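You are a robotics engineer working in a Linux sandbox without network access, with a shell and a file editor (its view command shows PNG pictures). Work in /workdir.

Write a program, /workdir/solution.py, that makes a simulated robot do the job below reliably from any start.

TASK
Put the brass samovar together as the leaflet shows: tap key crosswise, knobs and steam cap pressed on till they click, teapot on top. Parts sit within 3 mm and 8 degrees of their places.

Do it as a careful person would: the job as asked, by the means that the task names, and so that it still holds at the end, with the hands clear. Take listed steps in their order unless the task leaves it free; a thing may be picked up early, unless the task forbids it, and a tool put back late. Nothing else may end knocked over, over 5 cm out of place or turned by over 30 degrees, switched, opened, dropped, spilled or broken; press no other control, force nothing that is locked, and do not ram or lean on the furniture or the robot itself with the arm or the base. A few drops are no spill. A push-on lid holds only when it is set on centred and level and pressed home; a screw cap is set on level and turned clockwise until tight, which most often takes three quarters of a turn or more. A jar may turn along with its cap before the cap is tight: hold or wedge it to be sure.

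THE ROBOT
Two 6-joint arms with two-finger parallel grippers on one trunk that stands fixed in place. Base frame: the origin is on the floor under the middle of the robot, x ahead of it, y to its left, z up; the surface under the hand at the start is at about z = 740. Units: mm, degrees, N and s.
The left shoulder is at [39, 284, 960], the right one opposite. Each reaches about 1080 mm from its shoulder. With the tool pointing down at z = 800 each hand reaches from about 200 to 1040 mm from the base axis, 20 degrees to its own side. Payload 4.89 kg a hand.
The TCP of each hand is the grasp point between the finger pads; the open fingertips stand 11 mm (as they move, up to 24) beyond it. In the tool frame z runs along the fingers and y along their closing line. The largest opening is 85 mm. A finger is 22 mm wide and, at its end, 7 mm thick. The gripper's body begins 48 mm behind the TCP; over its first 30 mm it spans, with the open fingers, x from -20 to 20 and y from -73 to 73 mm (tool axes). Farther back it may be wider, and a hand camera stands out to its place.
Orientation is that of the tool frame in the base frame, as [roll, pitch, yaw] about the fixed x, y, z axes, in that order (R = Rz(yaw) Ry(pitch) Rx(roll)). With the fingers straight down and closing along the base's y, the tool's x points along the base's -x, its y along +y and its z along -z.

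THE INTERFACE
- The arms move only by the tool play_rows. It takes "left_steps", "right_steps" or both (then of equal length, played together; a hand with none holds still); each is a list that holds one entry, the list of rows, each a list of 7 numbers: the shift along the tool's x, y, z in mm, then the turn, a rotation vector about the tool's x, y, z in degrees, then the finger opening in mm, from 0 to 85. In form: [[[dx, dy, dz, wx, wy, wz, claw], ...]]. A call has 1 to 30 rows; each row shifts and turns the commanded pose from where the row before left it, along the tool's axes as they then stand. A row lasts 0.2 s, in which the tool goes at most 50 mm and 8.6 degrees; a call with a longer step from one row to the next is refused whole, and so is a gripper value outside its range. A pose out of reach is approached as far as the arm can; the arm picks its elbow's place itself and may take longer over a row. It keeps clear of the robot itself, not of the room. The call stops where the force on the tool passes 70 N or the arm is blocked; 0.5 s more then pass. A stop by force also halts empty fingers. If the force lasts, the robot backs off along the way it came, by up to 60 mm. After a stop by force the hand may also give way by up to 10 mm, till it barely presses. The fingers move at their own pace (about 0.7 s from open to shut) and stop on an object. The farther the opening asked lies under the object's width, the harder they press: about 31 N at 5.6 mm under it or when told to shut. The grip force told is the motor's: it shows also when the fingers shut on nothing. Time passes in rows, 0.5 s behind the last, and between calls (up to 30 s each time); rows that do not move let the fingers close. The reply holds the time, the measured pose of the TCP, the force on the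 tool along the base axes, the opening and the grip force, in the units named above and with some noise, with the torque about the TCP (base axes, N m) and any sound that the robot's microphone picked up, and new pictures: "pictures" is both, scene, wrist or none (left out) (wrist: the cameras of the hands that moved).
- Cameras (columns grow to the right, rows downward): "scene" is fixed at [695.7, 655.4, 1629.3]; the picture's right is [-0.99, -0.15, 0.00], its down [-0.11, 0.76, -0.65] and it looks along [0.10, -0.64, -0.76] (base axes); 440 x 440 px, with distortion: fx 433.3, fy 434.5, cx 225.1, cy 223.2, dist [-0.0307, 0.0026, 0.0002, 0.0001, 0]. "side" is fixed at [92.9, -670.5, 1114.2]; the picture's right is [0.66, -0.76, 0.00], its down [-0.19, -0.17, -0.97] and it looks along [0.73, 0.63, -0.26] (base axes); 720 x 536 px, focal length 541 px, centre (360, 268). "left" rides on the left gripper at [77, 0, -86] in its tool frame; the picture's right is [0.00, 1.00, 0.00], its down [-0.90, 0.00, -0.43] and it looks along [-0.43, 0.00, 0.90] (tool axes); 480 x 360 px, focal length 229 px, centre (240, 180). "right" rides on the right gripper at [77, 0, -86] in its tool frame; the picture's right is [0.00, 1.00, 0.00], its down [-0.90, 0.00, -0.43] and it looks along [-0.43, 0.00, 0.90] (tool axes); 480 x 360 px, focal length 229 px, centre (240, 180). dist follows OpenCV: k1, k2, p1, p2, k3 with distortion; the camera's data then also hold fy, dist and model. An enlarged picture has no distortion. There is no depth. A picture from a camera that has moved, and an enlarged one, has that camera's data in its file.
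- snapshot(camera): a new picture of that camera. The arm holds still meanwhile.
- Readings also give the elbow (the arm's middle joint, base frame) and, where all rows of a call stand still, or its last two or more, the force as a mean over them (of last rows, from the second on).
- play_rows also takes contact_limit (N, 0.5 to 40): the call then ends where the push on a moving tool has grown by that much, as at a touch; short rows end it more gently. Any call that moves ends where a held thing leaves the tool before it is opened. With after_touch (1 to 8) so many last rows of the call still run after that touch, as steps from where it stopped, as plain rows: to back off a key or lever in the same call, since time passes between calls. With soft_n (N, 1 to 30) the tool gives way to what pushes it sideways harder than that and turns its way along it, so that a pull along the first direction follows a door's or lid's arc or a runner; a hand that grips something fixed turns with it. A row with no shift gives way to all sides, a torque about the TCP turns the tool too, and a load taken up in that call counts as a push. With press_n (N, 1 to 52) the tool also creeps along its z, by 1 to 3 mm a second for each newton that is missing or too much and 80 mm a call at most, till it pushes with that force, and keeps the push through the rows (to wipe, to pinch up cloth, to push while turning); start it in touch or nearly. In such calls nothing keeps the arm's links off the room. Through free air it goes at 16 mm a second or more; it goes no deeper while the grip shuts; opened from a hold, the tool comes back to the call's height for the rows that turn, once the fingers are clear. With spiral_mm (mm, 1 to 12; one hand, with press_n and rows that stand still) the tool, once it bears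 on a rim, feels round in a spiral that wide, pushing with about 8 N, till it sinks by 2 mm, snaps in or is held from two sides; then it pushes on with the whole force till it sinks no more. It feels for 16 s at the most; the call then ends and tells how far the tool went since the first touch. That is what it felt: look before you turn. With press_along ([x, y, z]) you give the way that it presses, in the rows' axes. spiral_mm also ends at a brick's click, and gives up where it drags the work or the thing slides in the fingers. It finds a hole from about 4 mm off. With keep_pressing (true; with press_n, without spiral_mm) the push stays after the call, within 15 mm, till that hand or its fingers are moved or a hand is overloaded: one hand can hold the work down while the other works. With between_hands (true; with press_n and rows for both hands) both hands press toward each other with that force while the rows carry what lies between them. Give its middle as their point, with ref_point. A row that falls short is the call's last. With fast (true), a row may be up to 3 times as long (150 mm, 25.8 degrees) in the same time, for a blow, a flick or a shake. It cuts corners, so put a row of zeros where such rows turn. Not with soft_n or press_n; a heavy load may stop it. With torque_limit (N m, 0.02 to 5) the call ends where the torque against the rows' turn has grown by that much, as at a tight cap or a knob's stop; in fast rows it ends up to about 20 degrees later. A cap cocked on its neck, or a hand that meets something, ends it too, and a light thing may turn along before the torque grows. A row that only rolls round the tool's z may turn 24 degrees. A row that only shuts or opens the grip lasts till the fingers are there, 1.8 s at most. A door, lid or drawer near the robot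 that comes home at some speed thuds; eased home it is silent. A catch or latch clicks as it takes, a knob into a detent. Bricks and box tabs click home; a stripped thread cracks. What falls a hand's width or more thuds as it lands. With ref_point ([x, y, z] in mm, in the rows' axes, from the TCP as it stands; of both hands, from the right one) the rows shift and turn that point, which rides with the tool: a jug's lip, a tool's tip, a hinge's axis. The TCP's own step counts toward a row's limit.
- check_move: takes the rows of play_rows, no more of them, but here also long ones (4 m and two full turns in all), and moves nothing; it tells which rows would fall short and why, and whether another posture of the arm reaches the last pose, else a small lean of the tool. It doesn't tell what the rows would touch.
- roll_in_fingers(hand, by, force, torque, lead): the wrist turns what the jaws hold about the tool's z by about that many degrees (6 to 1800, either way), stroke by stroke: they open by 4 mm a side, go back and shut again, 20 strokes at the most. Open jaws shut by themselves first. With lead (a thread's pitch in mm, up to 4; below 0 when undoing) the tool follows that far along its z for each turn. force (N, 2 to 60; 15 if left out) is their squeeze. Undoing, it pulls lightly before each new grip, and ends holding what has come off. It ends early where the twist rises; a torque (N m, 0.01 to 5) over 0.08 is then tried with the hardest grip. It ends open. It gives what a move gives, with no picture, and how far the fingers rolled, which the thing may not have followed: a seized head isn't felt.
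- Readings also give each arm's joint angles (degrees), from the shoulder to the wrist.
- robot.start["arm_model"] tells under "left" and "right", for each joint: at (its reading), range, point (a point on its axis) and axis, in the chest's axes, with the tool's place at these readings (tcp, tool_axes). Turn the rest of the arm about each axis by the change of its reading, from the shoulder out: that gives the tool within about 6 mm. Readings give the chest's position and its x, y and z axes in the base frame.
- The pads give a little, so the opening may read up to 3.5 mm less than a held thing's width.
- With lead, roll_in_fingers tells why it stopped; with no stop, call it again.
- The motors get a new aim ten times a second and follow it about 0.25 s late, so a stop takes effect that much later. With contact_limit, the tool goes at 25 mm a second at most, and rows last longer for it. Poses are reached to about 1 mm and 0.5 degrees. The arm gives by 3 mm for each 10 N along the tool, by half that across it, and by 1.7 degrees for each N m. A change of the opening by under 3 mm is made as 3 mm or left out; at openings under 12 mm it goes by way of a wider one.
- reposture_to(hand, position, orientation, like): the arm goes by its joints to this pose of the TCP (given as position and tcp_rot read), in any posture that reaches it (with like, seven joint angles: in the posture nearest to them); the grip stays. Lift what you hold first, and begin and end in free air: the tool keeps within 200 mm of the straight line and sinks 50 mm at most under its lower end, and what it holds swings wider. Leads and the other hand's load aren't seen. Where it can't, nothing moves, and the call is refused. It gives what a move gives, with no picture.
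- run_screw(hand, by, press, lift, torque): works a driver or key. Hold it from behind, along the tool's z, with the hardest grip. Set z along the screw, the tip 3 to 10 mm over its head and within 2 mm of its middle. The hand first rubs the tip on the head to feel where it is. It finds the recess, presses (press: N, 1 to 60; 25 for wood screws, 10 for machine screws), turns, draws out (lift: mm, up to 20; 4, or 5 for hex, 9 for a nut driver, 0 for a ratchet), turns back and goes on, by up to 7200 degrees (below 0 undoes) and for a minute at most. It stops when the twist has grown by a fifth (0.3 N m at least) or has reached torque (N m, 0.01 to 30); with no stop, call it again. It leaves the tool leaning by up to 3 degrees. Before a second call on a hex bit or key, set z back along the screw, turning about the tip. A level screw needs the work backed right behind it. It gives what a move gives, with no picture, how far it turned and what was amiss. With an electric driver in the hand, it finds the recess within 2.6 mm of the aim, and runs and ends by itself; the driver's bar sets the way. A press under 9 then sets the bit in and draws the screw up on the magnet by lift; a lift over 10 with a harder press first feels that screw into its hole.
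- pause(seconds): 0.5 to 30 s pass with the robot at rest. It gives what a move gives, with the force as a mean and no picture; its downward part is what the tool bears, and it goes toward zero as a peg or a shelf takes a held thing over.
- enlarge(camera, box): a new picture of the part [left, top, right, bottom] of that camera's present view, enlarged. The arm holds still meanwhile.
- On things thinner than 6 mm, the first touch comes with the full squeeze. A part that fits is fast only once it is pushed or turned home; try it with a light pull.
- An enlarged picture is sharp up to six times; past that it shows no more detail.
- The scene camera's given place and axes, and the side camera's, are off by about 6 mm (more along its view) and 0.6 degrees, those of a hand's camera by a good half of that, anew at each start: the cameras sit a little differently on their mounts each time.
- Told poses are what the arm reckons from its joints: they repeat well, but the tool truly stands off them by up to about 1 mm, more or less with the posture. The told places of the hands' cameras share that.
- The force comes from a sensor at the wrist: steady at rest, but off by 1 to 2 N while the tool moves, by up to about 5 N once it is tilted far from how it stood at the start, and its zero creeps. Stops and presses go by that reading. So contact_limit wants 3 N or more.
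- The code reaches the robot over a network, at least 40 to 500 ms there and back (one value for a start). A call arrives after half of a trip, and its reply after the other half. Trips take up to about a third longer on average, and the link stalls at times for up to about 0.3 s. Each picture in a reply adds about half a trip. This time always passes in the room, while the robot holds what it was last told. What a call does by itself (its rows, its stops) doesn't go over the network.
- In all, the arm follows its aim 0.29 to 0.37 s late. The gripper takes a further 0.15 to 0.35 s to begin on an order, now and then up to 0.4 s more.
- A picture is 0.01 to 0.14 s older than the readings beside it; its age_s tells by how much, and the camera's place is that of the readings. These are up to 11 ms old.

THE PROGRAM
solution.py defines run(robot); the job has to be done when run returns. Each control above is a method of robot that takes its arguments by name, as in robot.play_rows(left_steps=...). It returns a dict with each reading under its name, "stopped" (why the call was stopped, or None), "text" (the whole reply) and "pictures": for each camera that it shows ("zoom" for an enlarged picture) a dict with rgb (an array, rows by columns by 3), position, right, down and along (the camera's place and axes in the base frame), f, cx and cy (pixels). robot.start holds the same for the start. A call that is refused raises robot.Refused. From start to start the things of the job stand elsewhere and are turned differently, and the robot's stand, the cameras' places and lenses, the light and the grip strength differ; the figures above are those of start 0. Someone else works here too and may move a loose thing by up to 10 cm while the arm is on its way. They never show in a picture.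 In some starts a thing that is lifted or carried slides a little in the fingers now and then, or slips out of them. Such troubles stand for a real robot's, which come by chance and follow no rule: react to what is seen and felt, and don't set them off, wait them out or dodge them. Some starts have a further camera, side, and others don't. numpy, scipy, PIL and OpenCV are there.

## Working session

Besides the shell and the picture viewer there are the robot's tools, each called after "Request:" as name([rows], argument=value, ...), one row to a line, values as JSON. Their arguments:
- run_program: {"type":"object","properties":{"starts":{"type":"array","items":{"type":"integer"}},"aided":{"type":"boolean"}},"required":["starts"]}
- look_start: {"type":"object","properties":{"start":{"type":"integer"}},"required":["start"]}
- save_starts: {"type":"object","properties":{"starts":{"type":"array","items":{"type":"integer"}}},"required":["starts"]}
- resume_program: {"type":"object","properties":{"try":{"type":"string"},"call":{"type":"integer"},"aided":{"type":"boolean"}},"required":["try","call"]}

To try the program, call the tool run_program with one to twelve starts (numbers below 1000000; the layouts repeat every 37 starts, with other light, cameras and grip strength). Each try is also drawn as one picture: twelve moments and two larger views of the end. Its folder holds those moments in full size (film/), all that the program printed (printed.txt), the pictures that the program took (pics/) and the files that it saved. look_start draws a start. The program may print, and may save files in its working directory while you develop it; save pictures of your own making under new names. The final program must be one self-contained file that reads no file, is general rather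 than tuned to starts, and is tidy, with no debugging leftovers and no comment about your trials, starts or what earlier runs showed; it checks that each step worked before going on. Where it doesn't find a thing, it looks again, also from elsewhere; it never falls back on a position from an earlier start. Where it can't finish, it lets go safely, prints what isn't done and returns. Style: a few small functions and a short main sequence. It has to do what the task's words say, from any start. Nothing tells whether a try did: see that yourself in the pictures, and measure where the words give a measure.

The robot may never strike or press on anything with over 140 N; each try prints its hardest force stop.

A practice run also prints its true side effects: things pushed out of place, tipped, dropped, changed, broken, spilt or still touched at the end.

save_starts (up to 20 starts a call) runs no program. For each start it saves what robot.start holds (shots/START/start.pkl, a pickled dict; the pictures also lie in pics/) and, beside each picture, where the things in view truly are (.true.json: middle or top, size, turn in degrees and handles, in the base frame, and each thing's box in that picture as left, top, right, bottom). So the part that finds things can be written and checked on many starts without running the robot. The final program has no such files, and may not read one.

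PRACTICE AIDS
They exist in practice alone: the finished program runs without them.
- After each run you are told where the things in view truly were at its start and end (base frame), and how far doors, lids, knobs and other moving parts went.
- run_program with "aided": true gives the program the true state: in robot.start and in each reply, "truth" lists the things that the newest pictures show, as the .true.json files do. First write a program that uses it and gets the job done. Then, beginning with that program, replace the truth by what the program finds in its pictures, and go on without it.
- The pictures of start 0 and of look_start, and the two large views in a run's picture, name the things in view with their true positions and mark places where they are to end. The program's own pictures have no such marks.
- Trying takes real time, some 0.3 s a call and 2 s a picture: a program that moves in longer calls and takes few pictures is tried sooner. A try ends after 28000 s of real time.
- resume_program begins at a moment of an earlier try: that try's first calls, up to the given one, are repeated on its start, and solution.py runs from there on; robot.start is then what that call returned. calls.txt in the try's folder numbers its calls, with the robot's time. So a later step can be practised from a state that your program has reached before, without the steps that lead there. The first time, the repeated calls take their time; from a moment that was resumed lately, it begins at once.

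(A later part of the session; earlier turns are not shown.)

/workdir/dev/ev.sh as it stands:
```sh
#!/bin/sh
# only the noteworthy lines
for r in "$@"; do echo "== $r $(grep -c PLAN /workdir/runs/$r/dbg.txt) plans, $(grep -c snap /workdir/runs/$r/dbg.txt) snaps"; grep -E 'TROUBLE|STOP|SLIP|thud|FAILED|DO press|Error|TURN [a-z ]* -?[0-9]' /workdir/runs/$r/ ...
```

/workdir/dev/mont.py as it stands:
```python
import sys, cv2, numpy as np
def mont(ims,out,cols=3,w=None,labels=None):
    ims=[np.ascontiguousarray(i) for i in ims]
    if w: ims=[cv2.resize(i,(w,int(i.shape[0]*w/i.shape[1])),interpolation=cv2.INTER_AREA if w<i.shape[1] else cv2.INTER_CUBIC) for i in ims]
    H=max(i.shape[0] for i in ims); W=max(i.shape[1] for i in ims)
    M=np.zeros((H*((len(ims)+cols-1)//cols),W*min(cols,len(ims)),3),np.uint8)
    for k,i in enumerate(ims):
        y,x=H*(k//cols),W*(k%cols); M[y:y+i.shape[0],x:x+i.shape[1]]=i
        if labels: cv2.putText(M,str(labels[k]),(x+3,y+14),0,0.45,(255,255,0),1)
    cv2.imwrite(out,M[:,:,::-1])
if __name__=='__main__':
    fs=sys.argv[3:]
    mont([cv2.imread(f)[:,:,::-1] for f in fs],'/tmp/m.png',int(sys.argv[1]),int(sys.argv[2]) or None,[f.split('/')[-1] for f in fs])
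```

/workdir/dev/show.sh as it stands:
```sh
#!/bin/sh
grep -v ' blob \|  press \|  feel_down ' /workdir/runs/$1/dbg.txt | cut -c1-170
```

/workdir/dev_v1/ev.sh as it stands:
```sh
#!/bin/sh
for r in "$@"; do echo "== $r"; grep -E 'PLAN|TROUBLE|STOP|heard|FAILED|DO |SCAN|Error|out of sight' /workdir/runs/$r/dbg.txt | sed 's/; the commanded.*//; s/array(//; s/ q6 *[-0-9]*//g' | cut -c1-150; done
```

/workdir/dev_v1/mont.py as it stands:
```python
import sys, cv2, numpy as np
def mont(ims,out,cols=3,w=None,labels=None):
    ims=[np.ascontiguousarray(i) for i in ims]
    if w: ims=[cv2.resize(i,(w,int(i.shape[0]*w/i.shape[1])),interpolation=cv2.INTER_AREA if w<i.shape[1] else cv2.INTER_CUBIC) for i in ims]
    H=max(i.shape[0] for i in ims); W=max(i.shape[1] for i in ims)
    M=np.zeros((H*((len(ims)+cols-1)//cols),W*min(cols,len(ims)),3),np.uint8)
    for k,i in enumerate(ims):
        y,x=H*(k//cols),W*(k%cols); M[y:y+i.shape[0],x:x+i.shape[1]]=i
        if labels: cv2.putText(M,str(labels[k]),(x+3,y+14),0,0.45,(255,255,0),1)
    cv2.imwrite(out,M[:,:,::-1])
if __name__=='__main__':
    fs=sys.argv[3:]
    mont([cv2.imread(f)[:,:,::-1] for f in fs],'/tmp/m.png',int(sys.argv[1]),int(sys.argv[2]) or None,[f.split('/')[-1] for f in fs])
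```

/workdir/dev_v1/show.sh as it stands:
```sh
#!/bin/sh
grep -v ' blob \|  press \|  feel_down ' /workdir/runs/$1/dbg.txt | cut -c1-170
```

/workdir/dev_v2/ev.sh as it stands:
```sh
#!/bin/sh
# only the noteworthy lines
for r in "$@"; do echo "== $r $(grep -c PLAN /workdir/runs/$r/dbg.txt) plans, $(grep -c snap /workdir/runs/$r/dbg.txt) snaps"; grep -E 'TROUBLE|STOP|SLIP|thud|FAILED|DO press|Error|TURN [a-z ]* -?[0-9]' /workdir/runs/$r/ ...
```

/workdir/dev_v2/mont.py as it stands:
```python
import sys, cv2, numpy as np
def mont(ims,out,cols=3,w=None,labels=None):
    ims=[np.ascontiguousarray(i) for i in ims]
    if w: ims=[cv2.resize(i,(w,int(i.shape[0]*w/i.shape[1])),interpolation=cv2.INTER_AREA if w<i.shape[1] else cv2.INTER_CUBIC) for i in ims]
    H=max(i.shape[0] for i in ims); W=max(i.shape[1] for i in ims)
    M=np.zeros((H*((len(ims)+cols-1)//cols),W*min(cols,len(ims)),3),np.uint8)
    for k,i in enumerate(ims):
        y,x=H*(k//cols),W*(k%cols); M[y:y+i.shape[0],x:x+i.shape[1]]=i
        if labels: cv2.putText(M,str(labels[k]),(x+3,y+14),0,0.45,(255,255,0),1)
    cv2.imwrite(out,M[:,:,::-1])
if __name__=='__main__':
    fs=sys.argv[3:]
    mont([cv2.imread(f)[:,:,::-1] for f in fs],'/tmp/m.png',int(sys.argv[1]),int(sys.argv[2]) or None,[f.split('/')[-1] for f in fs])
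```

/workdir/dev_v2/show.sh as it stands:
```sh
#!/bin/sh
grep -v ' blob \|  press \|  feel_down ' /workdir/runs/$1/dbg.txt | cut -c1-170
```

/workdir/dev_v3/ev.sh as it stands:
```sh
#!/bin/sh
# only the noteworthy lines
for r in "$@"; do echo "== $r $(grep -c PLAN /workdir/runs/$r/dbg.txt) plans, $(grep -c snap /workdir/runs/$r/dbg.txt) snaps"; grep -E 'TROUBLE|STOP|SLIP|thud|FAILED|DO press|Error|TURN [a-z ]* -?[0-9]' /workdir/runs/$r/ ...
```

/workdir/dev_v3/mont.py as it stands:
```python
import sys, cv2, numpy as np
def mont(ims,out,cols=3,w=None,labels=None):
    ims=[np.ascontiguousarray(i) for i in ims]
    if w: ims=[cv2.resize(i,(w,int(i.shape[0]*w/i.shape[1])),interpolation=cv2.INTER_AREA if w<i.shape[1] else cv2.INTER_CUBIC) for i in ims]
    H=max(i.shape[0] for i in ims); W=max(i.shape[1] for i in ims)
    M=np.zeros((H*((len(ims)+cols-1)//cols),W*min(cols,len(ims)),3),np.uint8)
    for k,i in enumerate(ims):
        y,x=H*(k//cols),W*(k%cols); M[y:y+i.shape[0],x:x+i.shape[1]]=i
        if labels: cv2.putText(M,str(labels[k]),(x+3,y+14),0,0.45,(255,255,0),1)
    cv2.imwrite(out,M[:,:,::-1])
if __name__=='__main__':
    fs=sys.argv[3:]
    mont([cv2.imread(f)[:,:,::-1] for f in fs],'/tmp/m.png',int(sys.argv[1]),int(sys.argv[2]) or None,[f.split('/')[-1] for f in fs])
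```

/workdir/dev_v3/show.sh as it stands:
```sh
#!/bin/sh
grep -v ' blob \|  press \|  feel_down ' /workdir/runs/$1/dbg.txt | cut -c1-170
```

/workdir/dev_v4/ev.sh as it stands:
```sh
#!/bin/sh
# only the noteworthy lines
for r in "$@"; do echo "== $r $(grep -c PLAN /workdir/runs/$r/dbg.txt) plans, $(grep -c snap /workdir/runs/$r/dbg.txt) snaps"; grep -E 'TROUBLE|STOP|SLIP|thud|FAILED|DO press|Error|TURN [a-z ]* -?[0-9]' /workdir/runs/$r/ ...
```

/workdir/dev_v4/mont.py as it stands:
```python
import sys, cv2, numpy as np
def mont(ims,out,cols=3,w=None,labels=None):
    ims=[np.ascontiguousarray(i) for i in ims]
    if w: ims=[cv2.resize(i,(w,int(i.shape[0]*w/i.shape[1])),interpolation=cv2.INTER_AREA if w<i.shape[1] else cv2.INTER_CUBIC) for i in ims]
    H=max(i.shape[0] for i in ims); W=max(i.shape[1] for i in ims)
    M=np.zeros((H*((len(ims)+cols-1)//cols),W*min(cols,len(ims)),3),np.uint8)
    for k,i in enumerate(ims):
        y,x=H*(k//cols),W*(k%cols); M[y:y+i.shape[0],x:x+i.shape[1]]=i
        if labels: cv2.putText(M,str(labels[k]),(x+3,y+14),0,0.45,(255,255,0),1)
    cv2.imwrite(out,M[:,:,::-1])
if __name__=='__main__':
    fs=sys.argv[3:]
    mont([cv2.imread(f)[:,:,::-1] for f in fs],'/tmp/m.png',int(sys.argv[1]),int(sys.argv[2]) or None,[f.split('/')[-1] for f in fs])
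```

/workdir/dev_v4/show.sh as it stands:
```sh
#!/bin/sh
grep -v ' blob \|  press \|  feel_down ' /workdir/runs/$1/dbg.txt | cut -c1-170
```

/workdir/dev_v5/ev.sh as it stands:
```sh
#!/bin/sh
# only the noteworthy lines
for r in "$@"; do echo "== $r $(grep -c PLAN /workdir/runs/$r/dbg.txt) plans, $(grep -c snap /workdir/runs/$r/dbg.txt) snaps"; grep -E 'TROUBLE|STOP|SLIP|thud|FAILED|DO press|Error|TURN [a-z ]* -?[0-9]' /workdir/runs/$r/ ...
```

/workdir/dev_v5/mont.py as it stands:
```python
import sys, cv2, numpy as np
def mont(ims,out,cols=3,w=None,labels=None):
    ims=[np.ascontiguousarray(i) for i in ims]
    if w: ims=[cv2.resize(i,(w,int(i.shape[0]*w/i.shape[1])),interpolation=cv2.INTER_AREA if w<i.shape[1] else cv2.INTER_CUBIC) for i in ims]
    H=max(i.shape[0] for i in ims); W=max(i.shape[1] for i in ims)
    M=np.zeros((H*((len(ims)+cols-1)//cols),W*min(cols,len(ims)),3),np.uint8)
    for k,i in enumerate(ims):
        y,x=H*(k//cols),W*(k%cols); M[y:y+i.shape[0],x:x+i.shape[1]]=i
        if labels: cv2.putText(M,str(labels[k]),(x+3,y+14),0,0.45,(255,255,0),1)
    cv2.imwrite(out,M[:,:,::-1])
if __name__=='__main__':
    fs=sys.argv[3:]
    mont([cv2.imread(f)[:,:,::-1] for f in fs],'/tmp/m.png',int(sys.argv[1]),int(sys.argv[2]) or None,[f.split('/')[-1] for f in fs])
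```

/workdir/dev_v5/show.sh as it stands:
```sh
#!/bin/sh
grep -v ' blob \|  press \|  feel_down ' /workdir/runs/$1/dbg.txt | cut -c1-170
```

Request:
run_program(starts=[188,189,190,191,192,193,194,195,196,197])

```text
start 188: the program ran to its end; ended at 665 s after 245 calls; force stops 0; side effects: none; picture: runs/034_start188/film.png
truly, at the start (base frame, mm): fire grate middle [830.0, 561.0, 755.0], turned 18.0 degrees; samovar urn middle [888.0, 298.0, 824.0], turned 89.0 degrees; tap key middle [707.0, 107.0, 768.0], turned 161.0 degrees; samovar lid middle [832.0, -48.0, 753.0], turned 94.0 degrees; samovar crown middle [731.0, -270.0, 756.0], turned 104.0 degrees; small teapot middle [897.0, -348.0, 773.0], turned 77.0 degrees; small teapot lid middle [680.0, 40.0, 755.0], turned 21.0 degrees; lid knob middle [716.0, -97.0, 751.0], turned 19.0 degrees; lid knob middle [647.0, -78.0, 751.0], turned -132.0 degrees; steam cap middle [816.0, -147.0, 748.0], turned -67.0 degrees; key block middle [655.0, 330.0, 753.0], turned -90.0 degrees; samovar stand middle [820.0, 100.0, 767.0], turned -90.0 degrees
truly, at the end (base frame, mm): fire grate middle [820.0, 100.0, 785.0], turned 18.0 degrees; samovar urn middle [791.0, 100.0, 865.0], turned -90.0 degrees; tap key middle [730.0, 100.0, 848.0], turned -90.0 degrees; samovar lid middle [819.0, 99.0, 918.0], turned -91.0 degrees; samovar crown middle [821.0, 99.0, 951.0], turned 134.0 degrees; small teapot middle [820.0, 99.0, 986.0], turned -90.0 degrees; small teapot lid middle [820.0, 99.0, 1027.0], turned 0.0 degrees; lid knob middle [818.0, 51.0, 931.0], turned -111.0 degrees; lid knob middle [820.0, 147.0, 931.0], turned 139.0 degrees; steam cap middle [867.0, 98.0, 928.0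], turned -109.0 degrees; key block middle [655.0, 330.0, 753.0], turned -90.0 degrees

start 189: the program ran to its end; ended at 667 s after 260 calls; force stops 0; side effects: none; picture: runs/034_start189/film.png
truly, at the start (base frame, mm): fire grate middle [935.0, 6.0, 755.0], turned 55.0 degrees; samovar urn middle [841.0, 343.0, 824.0], turned 179.0 degrees; tap key middle [759.0, 503.0, 768.0], turned 37.0 degrees; samovar lid middle [878.0, -141.0, 753.0], turned 16.0 degrees; samovar crown middle [649.0, -271.0, 756.0], turned -140.0 degrees; small teapot middle [834.0, -311.0, 773.0], turned 87.0 degrees; small teapot lid middle [635.0, 482.0, 755.0], turned 133.0 degrees; lid knob middle [625.0, 131.0, 751.0], turned -97.0 degrees; lid knob middle [778.0, -20.0, 751.0], turned -127.0 degrees; steam cap middle [616.0, -38.0, 748.0], turned -176.0 degrees; key block middle [655.0, 330.0, 753.0], turned -90.0 degrees
truly, at the end (base frame, mm): fire grate middle [820.0, 100.0, 785.0], turned 55.0 degrees; samovar urn middle [792.0, 100.0, 865.0], turned -90.0 degrees; tap key middle [731.0, 100.0, 848.0], turned -90.0 degrees; samovar lid middle [821.0, 99.0, 918.0], turned -91.0 degrees; samovar crown middle [820.0, 99.0, 951.0], turned -110.0 degrees; small teapot middle [819.0, 100.0, 986.0], turned -90.0 degrees; small teapot lid middle [819.0, 100.0, 1027.0], turned -32.0 degrees; lid knob middle [822.0, 147.0, 931.0], turned 120.0 degrees; lid knob middle [820.0, 51.0, 931.0], turned -118.0 degrees; steam cap middle [869.0, 98.0, 928.0], turned 172.0 degrees; key block middle [655.0, 330.0, 753.0], turned -90.0 degrees

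start 190: the program ran to its end; ended at 762 s after 260 calls; force stops 0; side effects: none; picture: runs/034_start190/film.png
truly, at the start (base frame, mm): fire grate middle [734.0, 396.0, 755.0], turned 36.0 degrees; samovar urn middle [917.0, 248.0, 824.0], turned -78.0 degrees; tap key middle [745.0, -21.0, 768.0], turned 56.0 degrees; samovar lid middle [922.0, -354.0, 753.0], turned -161.0 degrees; samovar crown middle [814.0, -170.0, 756.0], turned 172.0 degrees; small teapot middle [748.0, -442.0, 773.0], turned 153.0 degrees; small teapot lid middle [735.0, 260.0, 755.0], turned -166.0 degrees; lid knob middle [697.0, -238.0, 751.0], turned -132.0 degrees; lid knob middle [661.0, -90.0, 751.0], turned 171.0 degrees; steam cap middle [959.0, -152.0, 748.0], turned 100.0 degrees; key block middle [705.0, 180.0, 753.0], turned -90.0 degrees
truly, at the end (base frame, mm): fire grate middle [870.0, -51.0, 785.0], turned -104.0 degrees; samovar urn middle [843.0, -50.0, 865.0], turned -91.0 degrees; tap key middle [781.0, -49.0, 848.0], turned 89.0 degrees; samovar lid middle [872.0, -50.0, 918.0], turned -90.0 degrees; samovar crown middle [872.0, -50.0, 951.0], turned 162.0 degrees; small teapot middle [873.0, -49.0, 986.0], turned -91.0 degrees; small teapot lid middle [871.0, -49.0, 1027.0], turned 164.0 degrees; lid knob middle [872.0, -98.0, 931.0], turned -133.0 degrees; lid knob middle [873.0, -2.0, 931.0], turned 141.0 degrees; steam cap middle [920.0, -51.0, 928.0], turned 155.0 degrees

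start 191: the program ran to its end; ended at 704 s after 283 calls; force stops 0; side effects: none; picture: runs/034_start191/film.png
truly, at the start (base frame, mm): fire grate middle [959.0, 85.0, 755.0], turned -93.0 degrees; samovar urn middle [937.0, 312.0, 824.0], turned -137.0 degrees; tap key middle [657.0, 342.0, 768.0], turned 29.0 degrees; samovar lid middle [767.0, -161.0, 753.0], turned 87.0 degrees; samovar crown middle [673.0, -299.0, 756.0], turned 45.0 degrees; small teapot middle [819.0, -412.0, 773.0], turned 64.0 degrees; small teapot lid middle [722.0, 120.0, 755.0], turned -28.0 degrees; lid knob middle [639.0, -149.0, 751.0], turned 162.0 degrees; lid knob middle [848.0, 110.0, 751.0], turned -104.0 degrees; steam cap middle [713.0, -32.0, 748.0], turned -32.0 degrees; key block middle [655.0, 230.0, 753.0], turned -90.0 degrees; samovar stand middle [820.0, 0.0, 767.0], turned -90.0 degrees
truly, at the end (base frame, mm): fire grate middle [820.0, 0.0, 785.0], turned -103.0 degrees; samovar urn middle [792.0, 0.0, 865.0], turned -90.0 degrees; tap key middle [731.0, 0.0, 848.0], turned -90.0 degrees; samovar lid middle [821.0, 1.0, 918.0], turned -90.0 degrees; samovar crown middle [821.0, 1.0, 951.0], turned -175.0 degrees; small teapot middle [821.0, -1.0, 986.0], turned -90.0 degrees; small teapot lid middle [821.0, 0.0, 1027.0], turned -88.0 degrees; lid knob middle [820.0, -47.0, 931.0], turned -130.0 degrees; lid knob middle [821.0, 49.0, 931.0], turned 136.0 degrees; steam cap middle [869.0, 1.0, 928.0], turned 177.0 degrees

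start 192: the program ran to its end; ended at 684 s after 243 calls; force stops 0; side effects: none; picture: runs/034_start192/film.png
truly, at the start (base frame, mm): fire grate middle [676.0, -41.0, 755.0], turned 172.0 degrees; samovar urn middle [919.0, 335.0, 824.0], turned -34.0 degrees; tap key middle [991.0, 22.0, 768.0], turned 176.0 degrees; samovar lid middle [861.0, -202.0, 753.0], turned -81.0 degrees; samovar crown middle [711.0, -260.0, 756.0], turned -82.0 degrees; small teapot middle [857.0, -351.0, 773.0], turned 21.0 degrees; small teapot lid middle [705.0, 56.0, 755.0], turned -68.0 degrees; lid knob middle [622.0, -158.0, 751.0], turned -24.0 degrees; lid knob middle [705.0, -364.0, 751.0], turned -117.0 degrees; steam cap middle [646.0, 145.0, 748.0], turned 42.0 degrees; key block middle [655.0, 230.0, 753.0], turned -90.0 degrees; samovar stand middle [820.0, 0.0, 767.0], turned -90.0 degrees
truly, at the end (base frame, mm): fire grate middle [819.0, 0.0, 785.0], turned 162.0 degrees; samovar urn middle [792.0, -1.0, 865.0], turned -90.0 degrees; tap key middle [731.0, -1.0, 848.0], turned -90.0 degrees; samovar lid middle [821.0, -1.0, 918.0], turned -91.0 degrees; samovar crown middle [820.0, -1.0, 951.0], turned 48.0 degrees; small teapot middle [820.0, -1.0, 986.0], turned -90.0 degrees; small teapot lid middle [820.0, -1.0, 1027.0], turned -28.0 degrees; lid knob middle [822.0, 47.0, 931.0], turned 128.0 degrees; lid knob middle [821.0, -49.0, 931.0], turned -144.0 degrees; steam cap middle [869.0, -1.0, 928.0], turned 171.0 degrees

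start 193: the program ran to its end; ended at 693 s after 267 calls; force stops 0; side effects: none; picture: runs/034_start193/film.png
truly, at the start (base frame, mm): fire grate middle [690.0, -8.0, 755.0], turned 108.0 degrees; samovar urn middle [900.0, 363.0, 824.0], turned 128.0 degrees; tap key middle [843.0, 179.0, 768.0], turned -124.0 degrees; samovar lid middle [832.0, -113.0, 753.0], turned -139.0 degrees; samovar crown middle [669.0, -230.0, 756.0], turned -89.0 degrees; small teapot middle [857.0, -404.0, 773.0], turned 63.0 degrees; small teapot lid middle [673.0, 446.0, 755.0], turned 36.0 degrees; lid knob middle [654.0, -136.0, 751.0], turned 42.0 degrees; lid knob middle [728.0, -317.0, 751.0], turned 17.0 degrees; steam cap middle [705.0, -86.0, 748.0], turned 49.0 degrees; key block middle [655.0, 280.0, 753.0], turned -90.0 degrees; samovar stand middle [820.0, 50.0, 767.0], turned -90.0 degrees
truly, at the end (base frame, mm): fire grate middle [820.0, 50.0, 785.0], turned -51.0 degrees; samovar urn middle [792.0, 49.0, 865.0], turned -90.0 degrees; tap key middle [730.0, 49.0, 848.0], turned 90.0 degrees; samovar lid middle [820.0, 49.0, 918.0], turned -90.0 degrees; samovar crown middle [820.0, 49.0, 951.0], turned -68.0 degrees; small teapot middle [820.0, 48.0, 986.0], turned -90.0 degrees; small teapot lid middle [819.0, 48.0, 1027.0], turned -127.0 degrees; lid knob middle [820.0, 97.0, 931.0], turned 141.0 degrees; lid knob middle [820.0, 1.0, 931.0], turned -68.0 degrees; steam cap middle [868.0, 49.0, 928.0], turned -137.0 degrees; key block middle [655.0, 280.0, 753.0], turned -90.0 degrees

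start 194: the program ran to its end; ended at 817 s after 334 calls; force stops 0; side effects: none; picture: runs/034_start194/film.png
truly, at the start (base frame, mm): fire grate middle [597.0, -155.0, 755.0], turned 136.0 degrees; samovar urn middle [842.0, 352.0, 824.0], turned 124.0 degrees; tap key middle [948.0, 41.0, 768.0], turned 145.0 degrees; samovar lid middle [891.0, -162.0, 753.0], turned 121.0 degrees; samovar crown middle [687.0, -372.0, 756.0], turned 132.0 degrees; small teapot middle [854.0, -479.0, 773.0], turned -152.0 degrees; small teapot lid middle [697.0, 136.0, 755.0], turned -65.0 degrees; lid knob middle [897.0, -301.0, 751.0], turned -106.0 degrees; lid knob middle [757.0, -170.0, 751.0], turned 45.0 degrees; steam cap middle [679.0, -93.0, 748.0], turned -43.0 degrees; key block middle [655.0, 230.0, 753.0], turned -90.0 degrees
truly, at the end (base frame, mm): fire grate middle [820.0, 1.0, 785.0], turned -4.0 degrees; samovar urn middle [791.0, 0.0, 865.0], turned -90.0 degrees; tap key middle [729.0, 0.0, 848.0], turned 90.0 degrees; samovar lid middle [820.0, 1.0, 918.0], turned -89.0 degrees; samovar crown middle [820.0, 1.0, 951.0], turned 112.0 degrees; small teapot middle [821.0, 2.0, 986.0], turned -91.0 degrees; small teapot lid middle [820.0, 2.0, 1027.0], turned 24.0 degrees; lid knob middle [820.0, -47.0, 931.0], turned -135.0 degrees; lid knob middle [819.0, 49.0, 931.0], turned 140.0 degrees; steam cap middle [868.0, 1.0, 928.0], turned -49.0 degrees

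start 195: the program ran to its end; ended at 704 s after 281 calls; force stops 0; side effects: none; picture: runs/034_start195/film.png
truly, at the start (base frame, mm): fire grate middle [664.0, 61.0, 755.0], turned 35.0 degrees; samovar urn middle [861.0, 295.0, 824.0], turned 73.0 degrees; tap key middle [940.0, -23.0, 768.0], turned 85.0 degrees; samovar lid middle [852.0, -210.0, 753.0], turned -119.0 degrees; samovar crown middle [660.0, -397.0, 756.0], turned -166.0 degrees; small teapot middle [847.0, -407.0, 773.0], turned -150.0 degrees; small teapot lid middle [736.0, 462.0, 755.0], turned 11.0 degrees; lid knob middle [676.0, -224.0, 751.0], turned 105.0 degrees; lid knob middle [694.0, -47.0, 751.0], turned 112.0 degrees; steam cap middle [688.0, -288.0, 748.0], turned 112.0 degrees; key block middle [655.0, 230.0, 753.0], turned -90.0 degrees; samovar stand middle [820.0, 0.0, 767.0], turned -90.0 degrees
truly, at the end (base frame, mm): fire grate middle [820.0, -1.0, 785.0], turned -25.0 degrees; samovar urn middle [791.0, -1.0, 865.0], turned -88.0 degrees; tap key middle [729.0, -4.0, 848.0], turned 92.0 degrees; samovar lid middle [820.0, 0.0, 918.0], turned -88.0 degrees; samovar crown middle [820.0, 0.0, 951.0], turned -4.0 degrees; small teapot middle [822.0, 0.0, 986.0], turned -88.0 degrees; small teapot lid middle [821.0, 0.0, 1027.0], turned -133.0 degrees; lid knob middle [822.0, -48.0, 931.0], turned -128.0 degrees; lid knob middle [819.0, 48.0, 931.0], turned 106.0 degrees; steam cap middle [868.0, 2.0, 928.0], turned -151.0 degrees

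start 196: the program ran to its end; ended at 616 s after 249 calls; force stops 0; side effects: none; picture: runs/034_start196/film.png
truly, at the start (base frame, mm): fire grate middle [969.0, 58.0, 755.0], turned 116.0 degrees; samovar urn middle [976.0, 382.0, 824.0], turned -156.0 degrees; tap key middle [626.0, 141.0, 768.0], turned -158.0 degrees; samovar lid middle [852.0, -111.0, 753.0], turned 89.0 degrees; samovar crown middle [686.0, -212.0, 756.0], turned -78.0 degrees; small teapot middle [871.0, -311.0, 773.0], turned 101.0 degrees; small teapot lid middle [709.0, 358.0, 755.0], turned -154.0 degrees; lid knob middle [890.0, 152.0, 751.0], turned -2.0 degrees; lid knob middle [619.0, 21.0, 751.0], turned 82.0 degrees; steam cap middle [682.0, -422.0, 748.0], turned -159.0 degrees; key block middle [655.0, 280.0, 753.0], turned -90.0 degrees; samovar stand middle [820.0, 50.0, 767.0], turned -90.0 degrees; leaflet middle [1087.0, -218.0, 873.0], turned -83.0 degrees
truly, at the end (base frame, mm): fire grate middle [819.0, 50.0, 785.0], turned 106.0 degrees; samovar urn middle [791.0, 51.0, 865.0], turned -90.0 degrees; tap key middle [729.0, 51.0, 848.0], turned -89.0 degrees; samovar lid middle [820.0, 52.0, 918.0], turned -90.0 degrees; samovar crown middle [820.0, 52.0, 951.0], turned -57.0 degrees; small teapot middle [820.0, 53.0, 986.0], turned -90.0 degrees; small teapot lid middle [820.0, 53.0, 1027.0], turned 76.0 degrees; lid knob middle [820.0, 100.0, 931.0], turned 106.0 degrees; lid knob middle [820.0, 4.0, 931.0], turned -129.0 degrees; steam cap middle [868.0, 53.0, 928.0], turned -157.0 degrees; key block middle [655.0, 280.0, 753.0], turned -90.0 degrees

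start 197: the program ran to its end; ended at 646 s after 251 calls; force stops 0; side effects: none; picture: runs/034_start197/film.png
truly, at the start (base frame, mm): fire grate middle [736.0, 79.0, 755.0], turned 178.0 degrees; samovar urn middle [936.0, 269.0, 824.0], turned -159.0 degrees; tap key middle [846.0, 96.0, 768.0], turned -77.0 degrees; samovar lid middle [966.0, -172.0, 753.0], turned -144.0 degrees; samovar crown middle [811.0, -316.0, 756.0], turned 120.0 degrees; small teapot middle [982.0, -397.0, 773.0], turned -23.0 degrees; small teapot lid middle [749.0, 386.0, 755.0], turned 30.0 degrees; lid knob middle [666.0, -276.0, 751.0], turned 149.0 degrees; lid knob middle [810.0, -214.0, 751.0], turned -67.0 degrees; steam cap middle [814.0, -126.0, 748.0], turned -127.0 degrees; key block middle [705.0, 230.0, 753.0], turned -90.0 degrees
truly, at the end (base frame, mm): fire grate middle [870.0, 0.0, 785.0], turned 179.0 degrees; samovar urn middle [841.0, -1.0, 865.0], turned -90.0 degrees; tap key middle [780.0, -1.0, 848.0], turned -90.0 degrees; samovar lid middle [871.0, 0.0, 918.0], turned -90.0 degrees; samovar crown middle [871.0, 0.0, 951.0], turned 110.0 degrees; small teapot middle [871.0, 0.0, 986.0], turned -89.0 degrees; small teapot lid middle [871.0, 0.0, 1027.0], turned 100.0 degrees; lid knob middle [871.0, -48.0, 931.0], turned -131.0 degrees; lid knob middle [871.0, 48.0, 931.0], turned 117.0 degrees; steam cap middle [919.0, -1.0, 928.0], turned 168.0 degrees
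```

```bash
cd /workdir/dev && ./ev.sh $(cd ../runs; ls -d 034_*); grep -l "leant" ../runs/034_*/*.txt; cat ../runs/034_*/printed.txt | head -20
```

```text
== 034_start188 13 plans, 3 snaps
   18 #14   TURN lid -44
== 034_start189 14 plans, 3 snaps
   31 #30   TURN lid 136
  169 #81   look table lid sup 0.03 0.04 0.04 d [ 8.6  5.  -0.1] [-0.  -0.  -1.6] at [ 889.3 -138.4  738.4] FAILED
  169 #81 TROUBLE in move : the lid is not where it should be
  175 #85   TURN lid 164
  175 #85 TROUBLE in move : the lid lies under something
  213 #89     SLIP at [ 790.6 -149.4  769.6]  in row 13 (right hand): the h []
  217 #91 TROUBLE in pull : the part slipped out of the right hand
  222 #95   TURN lid -92
  515 #199 DO press_home
== 034_start190 14 plans, 3 snaps
   21 #17   TURN urn 180
   44 #28   TURN lid -128
  462 #167   look table steam cap sup 0.18 0.16 0.14 0.21 0.11 0.16 0.27 0.12 0.16 0.14 0.16 0.13 0.17 0.17 0.14 d [ 0.1  3.5 -0.1] [-0.  -0.5  1.2] a
  462 #167 TROUBLE in move : the steam cap is not where it should be
== 034_start191 14 plans, 3 snaps
   31 #28   TURN lid -124
  546 #221 DO press_home
== 034_start192 13 plans, 3 snaps
   18 #13   TURN urn 180
   34 #24   TURN lid 180
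   34 #27   TURN teapot 108
== 034_start193 15 plans, 3 snaps
   17 #18   TURN lid 180
  330 #140   look table right knob sup 0.01 0.01 0.01 0.01 0.01 0.01 0.02 0.01 0.01 0.01 0.02 0.01 0.01 0.01 0.01 0.01 0.02 0.02 0.01 0.01 0.02 0.02 0
  330 #140 TROUBLE in move : the right knob is not where it should be
  447 #176   look table steam cap sup 0.24 0.24 0.18 0.18 0.13 0.25 0.09 0.15 0.35 0.18 0.13 0.35 0.32 0.12 0.17 d [-1.3 -3.8  0.3] [0.  0.  1.1] at [
  447 #176 TROUBLE in move : the steam cap is not where it should be
== 034_start194 17 plans, 3 snaps
  354 #163 DO press_home
  443 #193     SLIP at [ 813.7 -178.   886.1]  in row 7 (right hand): the he []
  448 #196 TROUBLE in move : the part slipped out of the right hand
  592 #247 DO press_home
  651 #269     SLIP at [ 802.6 -198.9  894.4]  in row 18 (right hand): the h []
  656 #272 TROUBLE in move : the part slipped out of the right hand
  682 #282     SLIP at [ 795.9 -168.1  932.1]  in row 10 (right hand): the h ['heard: thud']
  688 #285 TROUBLE in move : the part slipped out of the right hand
== 034_start195 14 plans, 3 snaps
   30 #25   TURN lid -92
  280 #126 TROUBLE in move : the tap key does not sit right
== 034_start196 12 plans, 3 snaps
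   17 #17   TURN lid -88
   17 #19   TURN urn 180
  453 #188 DO press_home
== 034_start197 13 plans, 3 snaps
   16 #18   TURN urn 180
  350 #146 DO press_home
```

View /workdir/runs/034_start196/film.png

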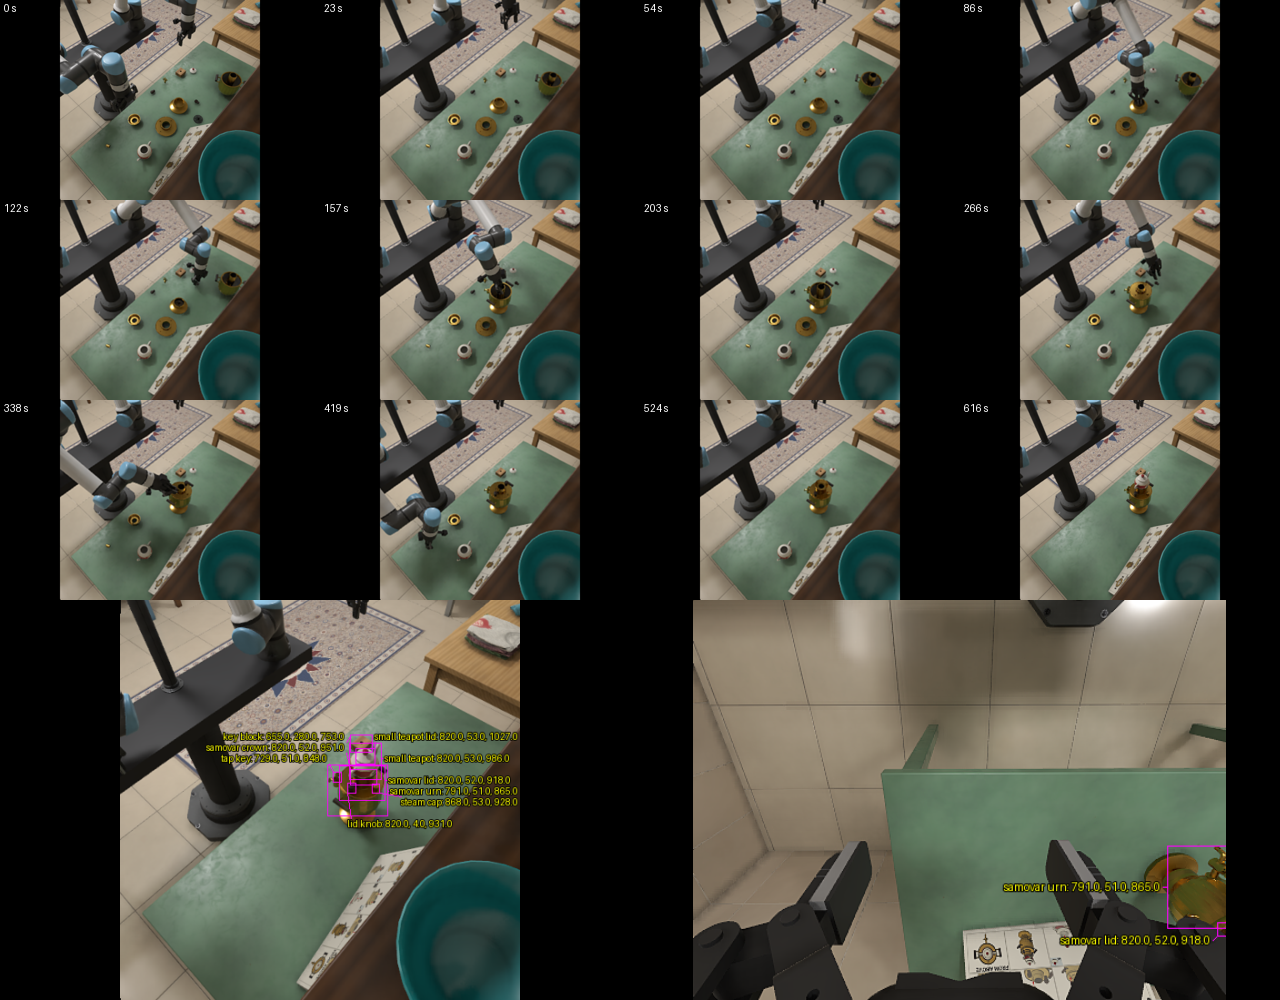

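```bash
cd /workdir/runs/034_start195 && ls | grep -v '^f[0-9]*.jpg' ; ls film | head -40; cd ../../dev; ./show.sh 034_start195 | sed -n '/PLAN urn/,/PLAN left knob/p'
```

```text
calls.txt
dbg.txt
film
film.png
log.pkl
pics
printed.txt
solution.py
00_0s.png
01_24s.png
02_55s.png
03_96s.png
04_127s.png
05_171s.png
06_215s.png
07_274s.png
08_344s.png
09_453s.png
10_581s.png
11_704s.png
  171 #79 PLAN urn left w 44.8 SEAT az114 tilt10 q6 116 sp50 -> az-50 tilt10 q6 -31 sp42 0.2s
  182 #82   look table urn sup 0.80 0.80 0.80 d [0.2 1.  0.7] [-0.   0.  -0.2] at [833.6 302.6 739.4] 
  182 #82   look table urn sup 0.80 0.80 0.80 d [ 0. -0.  0.] [-0.  0.  0.] at [833.6 302.6 739.4] 
  191 #84     lower z 902.7 to go [ 0.  -0.8 -0.6] F [-0.9  0.7  1.3] gap 58.8  
  204 #89   look hand  urn sup 0.74 0.74 0.74 d [-0.5 -0.3 -0.1] [-0.3  0.2 -0. ] at [819.9   0.2 816.9] 
  204 #90   look seat  stand sup 0.75 0.75 0.75 d [-0.5 -0.5  0. ] [-0. -0. -0.] at [818.7  -1.1 739.8] 
  212 #92     lower z 943.9 to go [ 0.2 -1.4 -7.2] F [-1.7 -0.5 -5.5] gap 46.1 touch 
  215 #95   look put   urn sup 0.79 0.79 0.79 d [ 0.1  0.3 -0.4] [-0.1  0.2 -0. ] at [818.8  -0.8 780.5] 
  215 #95   look put   urn sup 0.79 0.79 0.79 d [ 0. -0.  0.] [-0. -0. -0.] at [818.8  -0.8 780.5] 
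  215 #95 PLAN tap key right w 35 SEAT az0 tilt0 q6 39 sp61 -> az175 tilt0 q6 22 sp58 0.2s
  228 #98   look table tap key sup 0.72 0.72 0.72 d [ 0.1 -0.4  0.4] [-0.  -0.   0.2] at [ 740.  -180.5  740.4] 
  236 #100     lower z 788.9 to go [-0.1 -0.1 -1.6] F [-0.4 -1.   1. ] gap 49.2  
  246 #104   look hand  tap key sup 0.70 0.70 0.70 d [ 0.1  0.4 -0.2] [ 0.3 -0.1  0. ] at [728.2  -0.4 859. ] 
  246 #105   look seat  urn sup 0.81 0.81 0.81 d [1.6 0.6 0.4] [-0.   0.   0.2] at [820.4  -0.2 781.2] 
  251 #107     lower z 888.0 to go [  1.   -0.6 -26.9] F [-0.4 -0.7 -0.1] gap 34.8 touch 
  280 #126   look put   tap key sup 0.65 0.72 0.71 d [-0.3 -2.2 -0.3] [-0.  -0.3 -6.5] at [729.8  -2.6 821.2] 
  280 #126 TROUBLE in move : the tap key does not sit right
  280 #126 PLAN tap key left w 35 SEAT az-6 tilt10 q6 17 sp57 -> az0 tilt10 q6 23 sp56 0.4s
  292 #129   look put   tap key sup 0.76 0.76 0.76 d [-0.8 -0.5 -1.5] [-0.1  0.3 -0.1] at [729.   -3.1 819.7] 
  300 #131     lower z 866.7 to go [ 0.2  0.4 -0.1] F [-1.1  0.9 -0.9] gap 48.7  
  308 #135   look hand  tap key sup 0.75 0.75 0.75 d [-0.6 -0.4  0.3] [-1.3 -0.1  0.2] at [730.8  -0.7 857.6] 
  308 #136   look seat  urn sup 0.82 0.81 0.81 d [-0.7 -0.5 -0.5] [-0.  -0.   1.3] at [819.8  -0.7 780.3] 
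  316 #138     lower z 866.9 to go [ 0.1  0.8 -7. ] F [-0.8  0.4  1.1] gap 34.8 touch 
  320 #141   look put   tap key sup 0.77 0.78 0.78 d [-0.8 -0.8 -0.8] [-0.2  0.   0.1] at [728.7  -3.8 819.8] 
  320 #141 PLAN lid right w 56.8 SEAT az1 tilt10 q6 5 sp51 -> az31 tilt10 q6 -12 sp44 0.4s
  331 #144   look table lid sup 0.65 0.60 0.55 d [0.2 3.4 2.6] [ 0.  -0.   0.2] at [ 851.7 -209.3  740.1] 
  331 #144   look table lid sup 0.67 0.67 0.67 d [-0.1  0.   0.2] [ 0. -0.  0.] at [ 851.6 -209.3  740.3] 
  340 #146     lower z 772.8 to go [-0.1 -0.3 -0.4] F [-0.3 -0.8  0.5] gap 71.3  
  353 #150   look hand  lid sup 0.76 0.76 0.76 d [0.  0.1 0.3] [-0.  -0.2 -0. ] at [820.6  -0.7 960.6] 
  353 #151   look seat  urn sup 0.79 0.79 0.79 d [0.5 1.1 0.3] [-0.  -0.   0.6] at [820.3   0.4 781.2] 
  364 #154     lower z 938.1 to go [-1.9 -0.2 -8.9] F [-0.3 -1.4  0.7] gap 56.9 touch 
  367 #157   look put   lid sup 0.66 0.66 0.66 d [-0.1 -0.3  0.8] [0.  0.1 0.4] at [820.1   0.  905.8] 
  367 #157   look put   lid sup 0.66 0.66 0.66 d [-0.  -0.   0.1] [-0.  0.  0.] at [820.1   0.  905.8] 
  367 #157 PLAN left knob left w 21.8 SEAT az-60 tilt40 q6 -28 sp50 -> az-58 tilt50 q6 141 sp32 1.3s
```

```bash
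cd /workdir/dev; grep -v '  press \|  feel_down ' ../runs/034_start189/dbg.txt | sed -n '/#81 /,/#110 /p' | cut -c1-190 | head -50
```

```text
  169 #81   look table lid sup 0.03 0.04 0.04 d [ 8.6  5.  -0.1] [-0.  -0.  -1.6] at [ 889.3 -138.4  738.4] FAILED
  169 #81 TROUBLE in move : the lid is not where it should be
  175 #82 SCAN right [ 649.7 -339.8 1110. ] missing 1
  175 #84   blob [ 826.3 -193.7] ('lid', '[ 834.  -198.8  753.2]', 'tilt 0 yaw -139')  0.51 26s
  175 #85   look table lid sup 0.60 0.62 0.61 d [ 0.3  0.2 -0.8] [-0.   0.  -6.5] at [ 834.4 -198.6  738.8] 
  175 #85   TURN lid 164
  175 #85   look table lid sup 0.66 0.66 0.66 d [ 0.1  0.1 -0.2] [ 0.  -0.  -1.7] at [ 834.5 -198.5  738.6] 
  175 #85 TROUBLE in move : the lid lies under something
  175 #85 DO pull
  175 #85 PLAN pull lid right w 85 [ 828.9 -188.8  767. ] -> [ 779.4 -139.3  770. ] az0 tilt0 q6 -23 sp50
  209 #87     lower z 766.2 to go [-0.1 -0.2  0.8] F [0.2 0.6 0.6] gap 85.1  
  213 #89     SLIP at [ 790.6 -149.4  769.6]  in row 13 (right hand): the h []
  217 #91 TROUBLE in pull : the part slipped out of the right hand
  222 #92 SCAN right [ 649.7 -340.1 1110.1] missing 1
  222 #94   blob [ 785.8 -146. ] ('lid', '[ 793.1 -147.5  753.1]', 'tilt 0 yaw 104')  0.61 0s
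  222 #95   look table lid sup 0.68 0.68 0.68 d [ 0.4  0.2 -0.7] [ 0.  -0.  -0.2] at [ 793.4 -147.4  738.8] 
  222 #95   TURN lid -92
  222 #95   look table lid sup 0.72 0.72 0.72 d [ 0.1  0.1 -0.2] [ 0.  -0.  -0.2] at [ 793.5 -147.3  738.6] 
  222 #95 PLAN lid left w 56.8 SEAT az-8 tilt10 q6 22 sp28 -> az-110 tilt10 q6 -100 sp42 0.4s
  235 #98   look table lid sup 0.69 0.69 0.69 d [-1.1 -0.5  1.1] [ 0.  -0.   0.1] at [ 792.4 -147.8  739.7] 
  235 #98   look table lid sup 0.69 0.69 0.69 d [-0.  0.  0.] [ 0. -0. -0.] at [ 792.4 -147.8  739.7] 
  244 #100     lower z 772.2 to go [-0.5 -0.5 -0.6] F [-0.7 -0.3  1.2] gap 71.5  
  256 #104   look hand  lid sup 0.76 0.76 0.76 d [ 0.2 -0.3 -0.1] [-0.  -0.1  0.3] at [821.3 101.2 960.8] 
  256 #105   look seat  urn sup 0.86 0.86 0.86 d [-0.5 -0.1  0.2] [-0.  -0.   0.1] at [819.4 100.  781.1] 
  267 #108     lower z 937.4 to go [-2.3  0.9 -7.7] F [-0.8 -0.7  1.8] gap 55.9 touch 
  271 #111   look put   lid sup 0.69 0.69 0.69 d [ 1.  -0.9  0.4] [-0.1 -0.1 -0.9] at [820.4  99.1 905.3] 
  271 #111   look put   lid sup 0.70 0.69 0.70 d [-0.  -0.2 -0.2] [-0.   0.1  0. ] at [820.4  98.9 905.1] 
  271 #111 PLAN left knob left w 21.8 SEAT az-97 tilt40 q6 78 sp35 -> az-51 tilt50 q6 -40 sp38 0.6s
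  281 #114   look table left knob sup 0.75 0.75 0.75 0.21 0.22 0.15 0.34 0.23 0.13 0.16 0.17 0.18 0.75 0.16 0.09 0.12 0.15 0.16 0.29 0.20 0.18 0.15 0.15 0.21 0.47 0.28 0.09 d [-0.8  1.4  0.4
  290 #116     lower z 769.6 to go [ 1.3  0.2 -2. ] F [-2.5 -1.1  0.3] gap 35.6  
  301 #120   look hand  left knob sup 0.77 0.78 0.77 d [0.4 0.7 0.4] [-1.7 -0.2 -0.1] at [822.8 148.  941.7] 
  301 #121   look seat  lid sup 0.72 0.72 0.72 d [ 0.3 -0.1  0.1] [ 0.   0.  -0.1] at [820.7  98.8 904.9] 
  307 #123     lower z 948.8 to go [-0.6 -0.2 -9. ] F [-3.5 -0.3  0.3] gap 22.1 touch 
  318 #131 PLAN right knob right w 21.8 ('rest', array([ 772.1, -126.7,  750.9]), 0) az54 tilt20 q6 -36 sp53 -> az-60 tilt20 q6 77 sp53 23.9s
  350 #134   look table right knob sup 0.68 0.68 0.68 0.08 0.15 0.12 0.17 0.13 0.09 0.13 0.19 0.67 0.17 0.15 0.13 0.13 0.12 0.19 0.16 0.11 0.10 0.17 0.18 0.47 0.16 0.19 0.18 d [-1.   1.1  0.
  358 #136     lower z 768.2 to go [0.6 0.  0.7] F [-0.7  0.9  0.5] gap 36.1  
  368 #140   look hand  right knob sup 0.64 0.64 0.64 d [ 0.4  0.2 -0.4] [0.4 0.5 0.2] at [ 771.5 -125.8  768.2] 
  372 #142     lower z 768.1 to go [ 0.6 -0.8 -7.2] F [ 0.1 -0.3  1.6] gap 22.1 touch 
  376 #144 PLAN right knob right w 21.8 SEAT az120 tilt40 q6 53 sp41 -> az49 tilt50 q6 -23 sp50 0.5s
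  381 #146   look table right knob sup 0.74 0.74 0.74 0.13 0.20 0.17 0.20 0.74 0.16 0.08 0.18 0.11 0.18 0.40 0.18 0.10 0.17 0.08 0.21 0.44 0.12 0.04 0.14 0.13 0.16 0.27 0.14 d [-2.2 -2.4 -0.
  389 #148     lower z 768.2 to go [-0.6  0.3 -0.3] F [-1.8  2.2  0.2] gap 35.6  
  400 #152   look hand  right knob sup 0.82 0.82 0.82 d [0.3 0.2 0.4] [-0.7 -0.1  0.1] at [821.3  50.2 944.3] 
  400 #153   look seat  lid sup 0.66 0.66 0.65 d [ 0.2 -0.2 -0.8] [-0.   0.  -0.6] at [820.9  98.6 903.9] 
  406 #155     lower z 947.9 to go [-0.2  0.5 -9.6] F [-1.8  0.5  2.5] gap 21.6 touch 
  418 #164 PLAN steam cap left w 16.9 ('rest', array([700. , -99.8, 740. ]), 1) az3 tilt60 q6 -154 sp19 -> az-50 tilt30 q6 -21 sp54 32.0s
  447 #168   look table steam cap sup 0.74 0.74 0.36 0.74 0.15 0.19 0.21 0.19 0.17 0.18 0.22 0.16 0.23 0.15 0.16 d [-0.6  1.6 -0.4] [ 0.  -0.3  0.9] at [628.5 -37.  748. ] 
  454 #170     lower z 764.3 to go [-0.  -0.2 -0.3] F [-2.9  1.6  1. ] gap 30.4  
  465 #174   look hand  steam cap sup 0.71 0.72 0.71 d [ 0.4 -0.8 -0.3] [0.8 0.1 1.6] at [ 699.3 -100.   758.5] 
  470 #176     lower z 770.2 to go [-0.   0.2 -8.7] F [-2.4 -1.1  1.1] gap 16.8 touch 
  473 #178 PLAN steam cap left w 16.9 SEAT az-50 tilt10 q6 -21 sp51 -> az-22 tilt10 q6 -9 sp42 1.2s
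```

```bash
cd /workdir/dev; sed -n '/#104 /,/#126 /p' ../runs/034_start195/dbg.txt | cut -c1-170; python mont.py 2 640 ../runs/034_start195/f{104,105,126,136}.jpg
```

```text
  246 #104   look hand  tap key sup 0.70 0.70 0.70 d [ 0.1  0.4 -0.2] [ 0.3 -0.1  0. ] at [728.2  -0.4 859. ] 
  246 #105   look seat  urn sup 0.81 0.81 0.81 d [1.6 0.6 0.4] [-0.   0.   0.2] at [820.4  -0.2 781.2] 
  251 #107     lower z 888.0 to go [  1.   -0.6 -26.9] F [-0.4 -0.7 -0.1] gap 34.8 touch 
  252 #108     feel_down z 887.9 to go [0.  0.  0.1] F [-0.5 -0.6 -0.1] gap 34.8  
  254 #109     feel_down z 886.1 to go [-0.2  0.   0.4] F [-0.5 -0.7  0.1] gap 34.8  
  255 #110     feel_down z 885.0 to go [-0.   0.1  0. ] F [-0.3 -0.7  0.2] gap 34.8  
  257 #111     feel_down z 882.9 to go [-0.2 -0.3  0.6] F [-0.4 -0.3  0.7] gap 34.8  
  258 #112     feel_down z 881.7 to go [-0.1 -0.1  0.3] F [-0.1 -0.9  0.7] gap 34.8  
  260 #113     feel_down z 880.1 to go [-0.2 -0.1  0.4] F [-0.1 -1.1  0.5] gap 34.8  
  262 #114     feel_down z 879.0 to go [-0.2  0.   0. ] F [-0.3 -1.1  0.5] gap 34.8  
  263 #115     feel_down z 877.2 to go [-0.2 -0.   0.3] F [-0.3 -1.1  0.4] gap 34.8  
  265 #116     feel_down z 875.7 to go [-0.3 -0.2  0.3] F [-0.4 -1.1  0.3] gap 34.8  
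  266 #117     feel_down z 874.5 to go [-0.4 -0.3  0. ] F [-0.2 -1.1  0.3] gap 34.8  
  268 #118     feel_down z 873.3 to go [-0.3 -0.3 -0.3] F [-0.6 -1.3  1.2] gap 34.8  
  269 #119     feel_down z 872.8 to go [-0.3 -0.3 -1.3] F [-1.1 -1.5  3.8] gap 34.8  
  271 #120     feel_down z 871.8 to go [ 0.2 -0.5 -1.8] F [-2.  -1.5  5. ] gap 34.8  
  273 #121     feel_down z 870.8 to go [ 0.  -0.3 -2.3] F [-2.2 -0.6  5.5] gap 34.8  
  274 #122     feel_down z 869.4 to go [ 0.7 -0.5 -2.4] F [-3.  -1.2  6.5] gap 34.8  
  276 #123     feel_down z 870.0 to go [ 0.1 -0.4 -1.1] F [-1.9 -1.4  4.5] gap 34.8  
  280 #126   look put   tap key sup 0.65 0.72 0.71 d [-0.3 -2.2 -0.3] [-0.  -0.3 -6.5] at [729.8  -2.6 821.2] 
```

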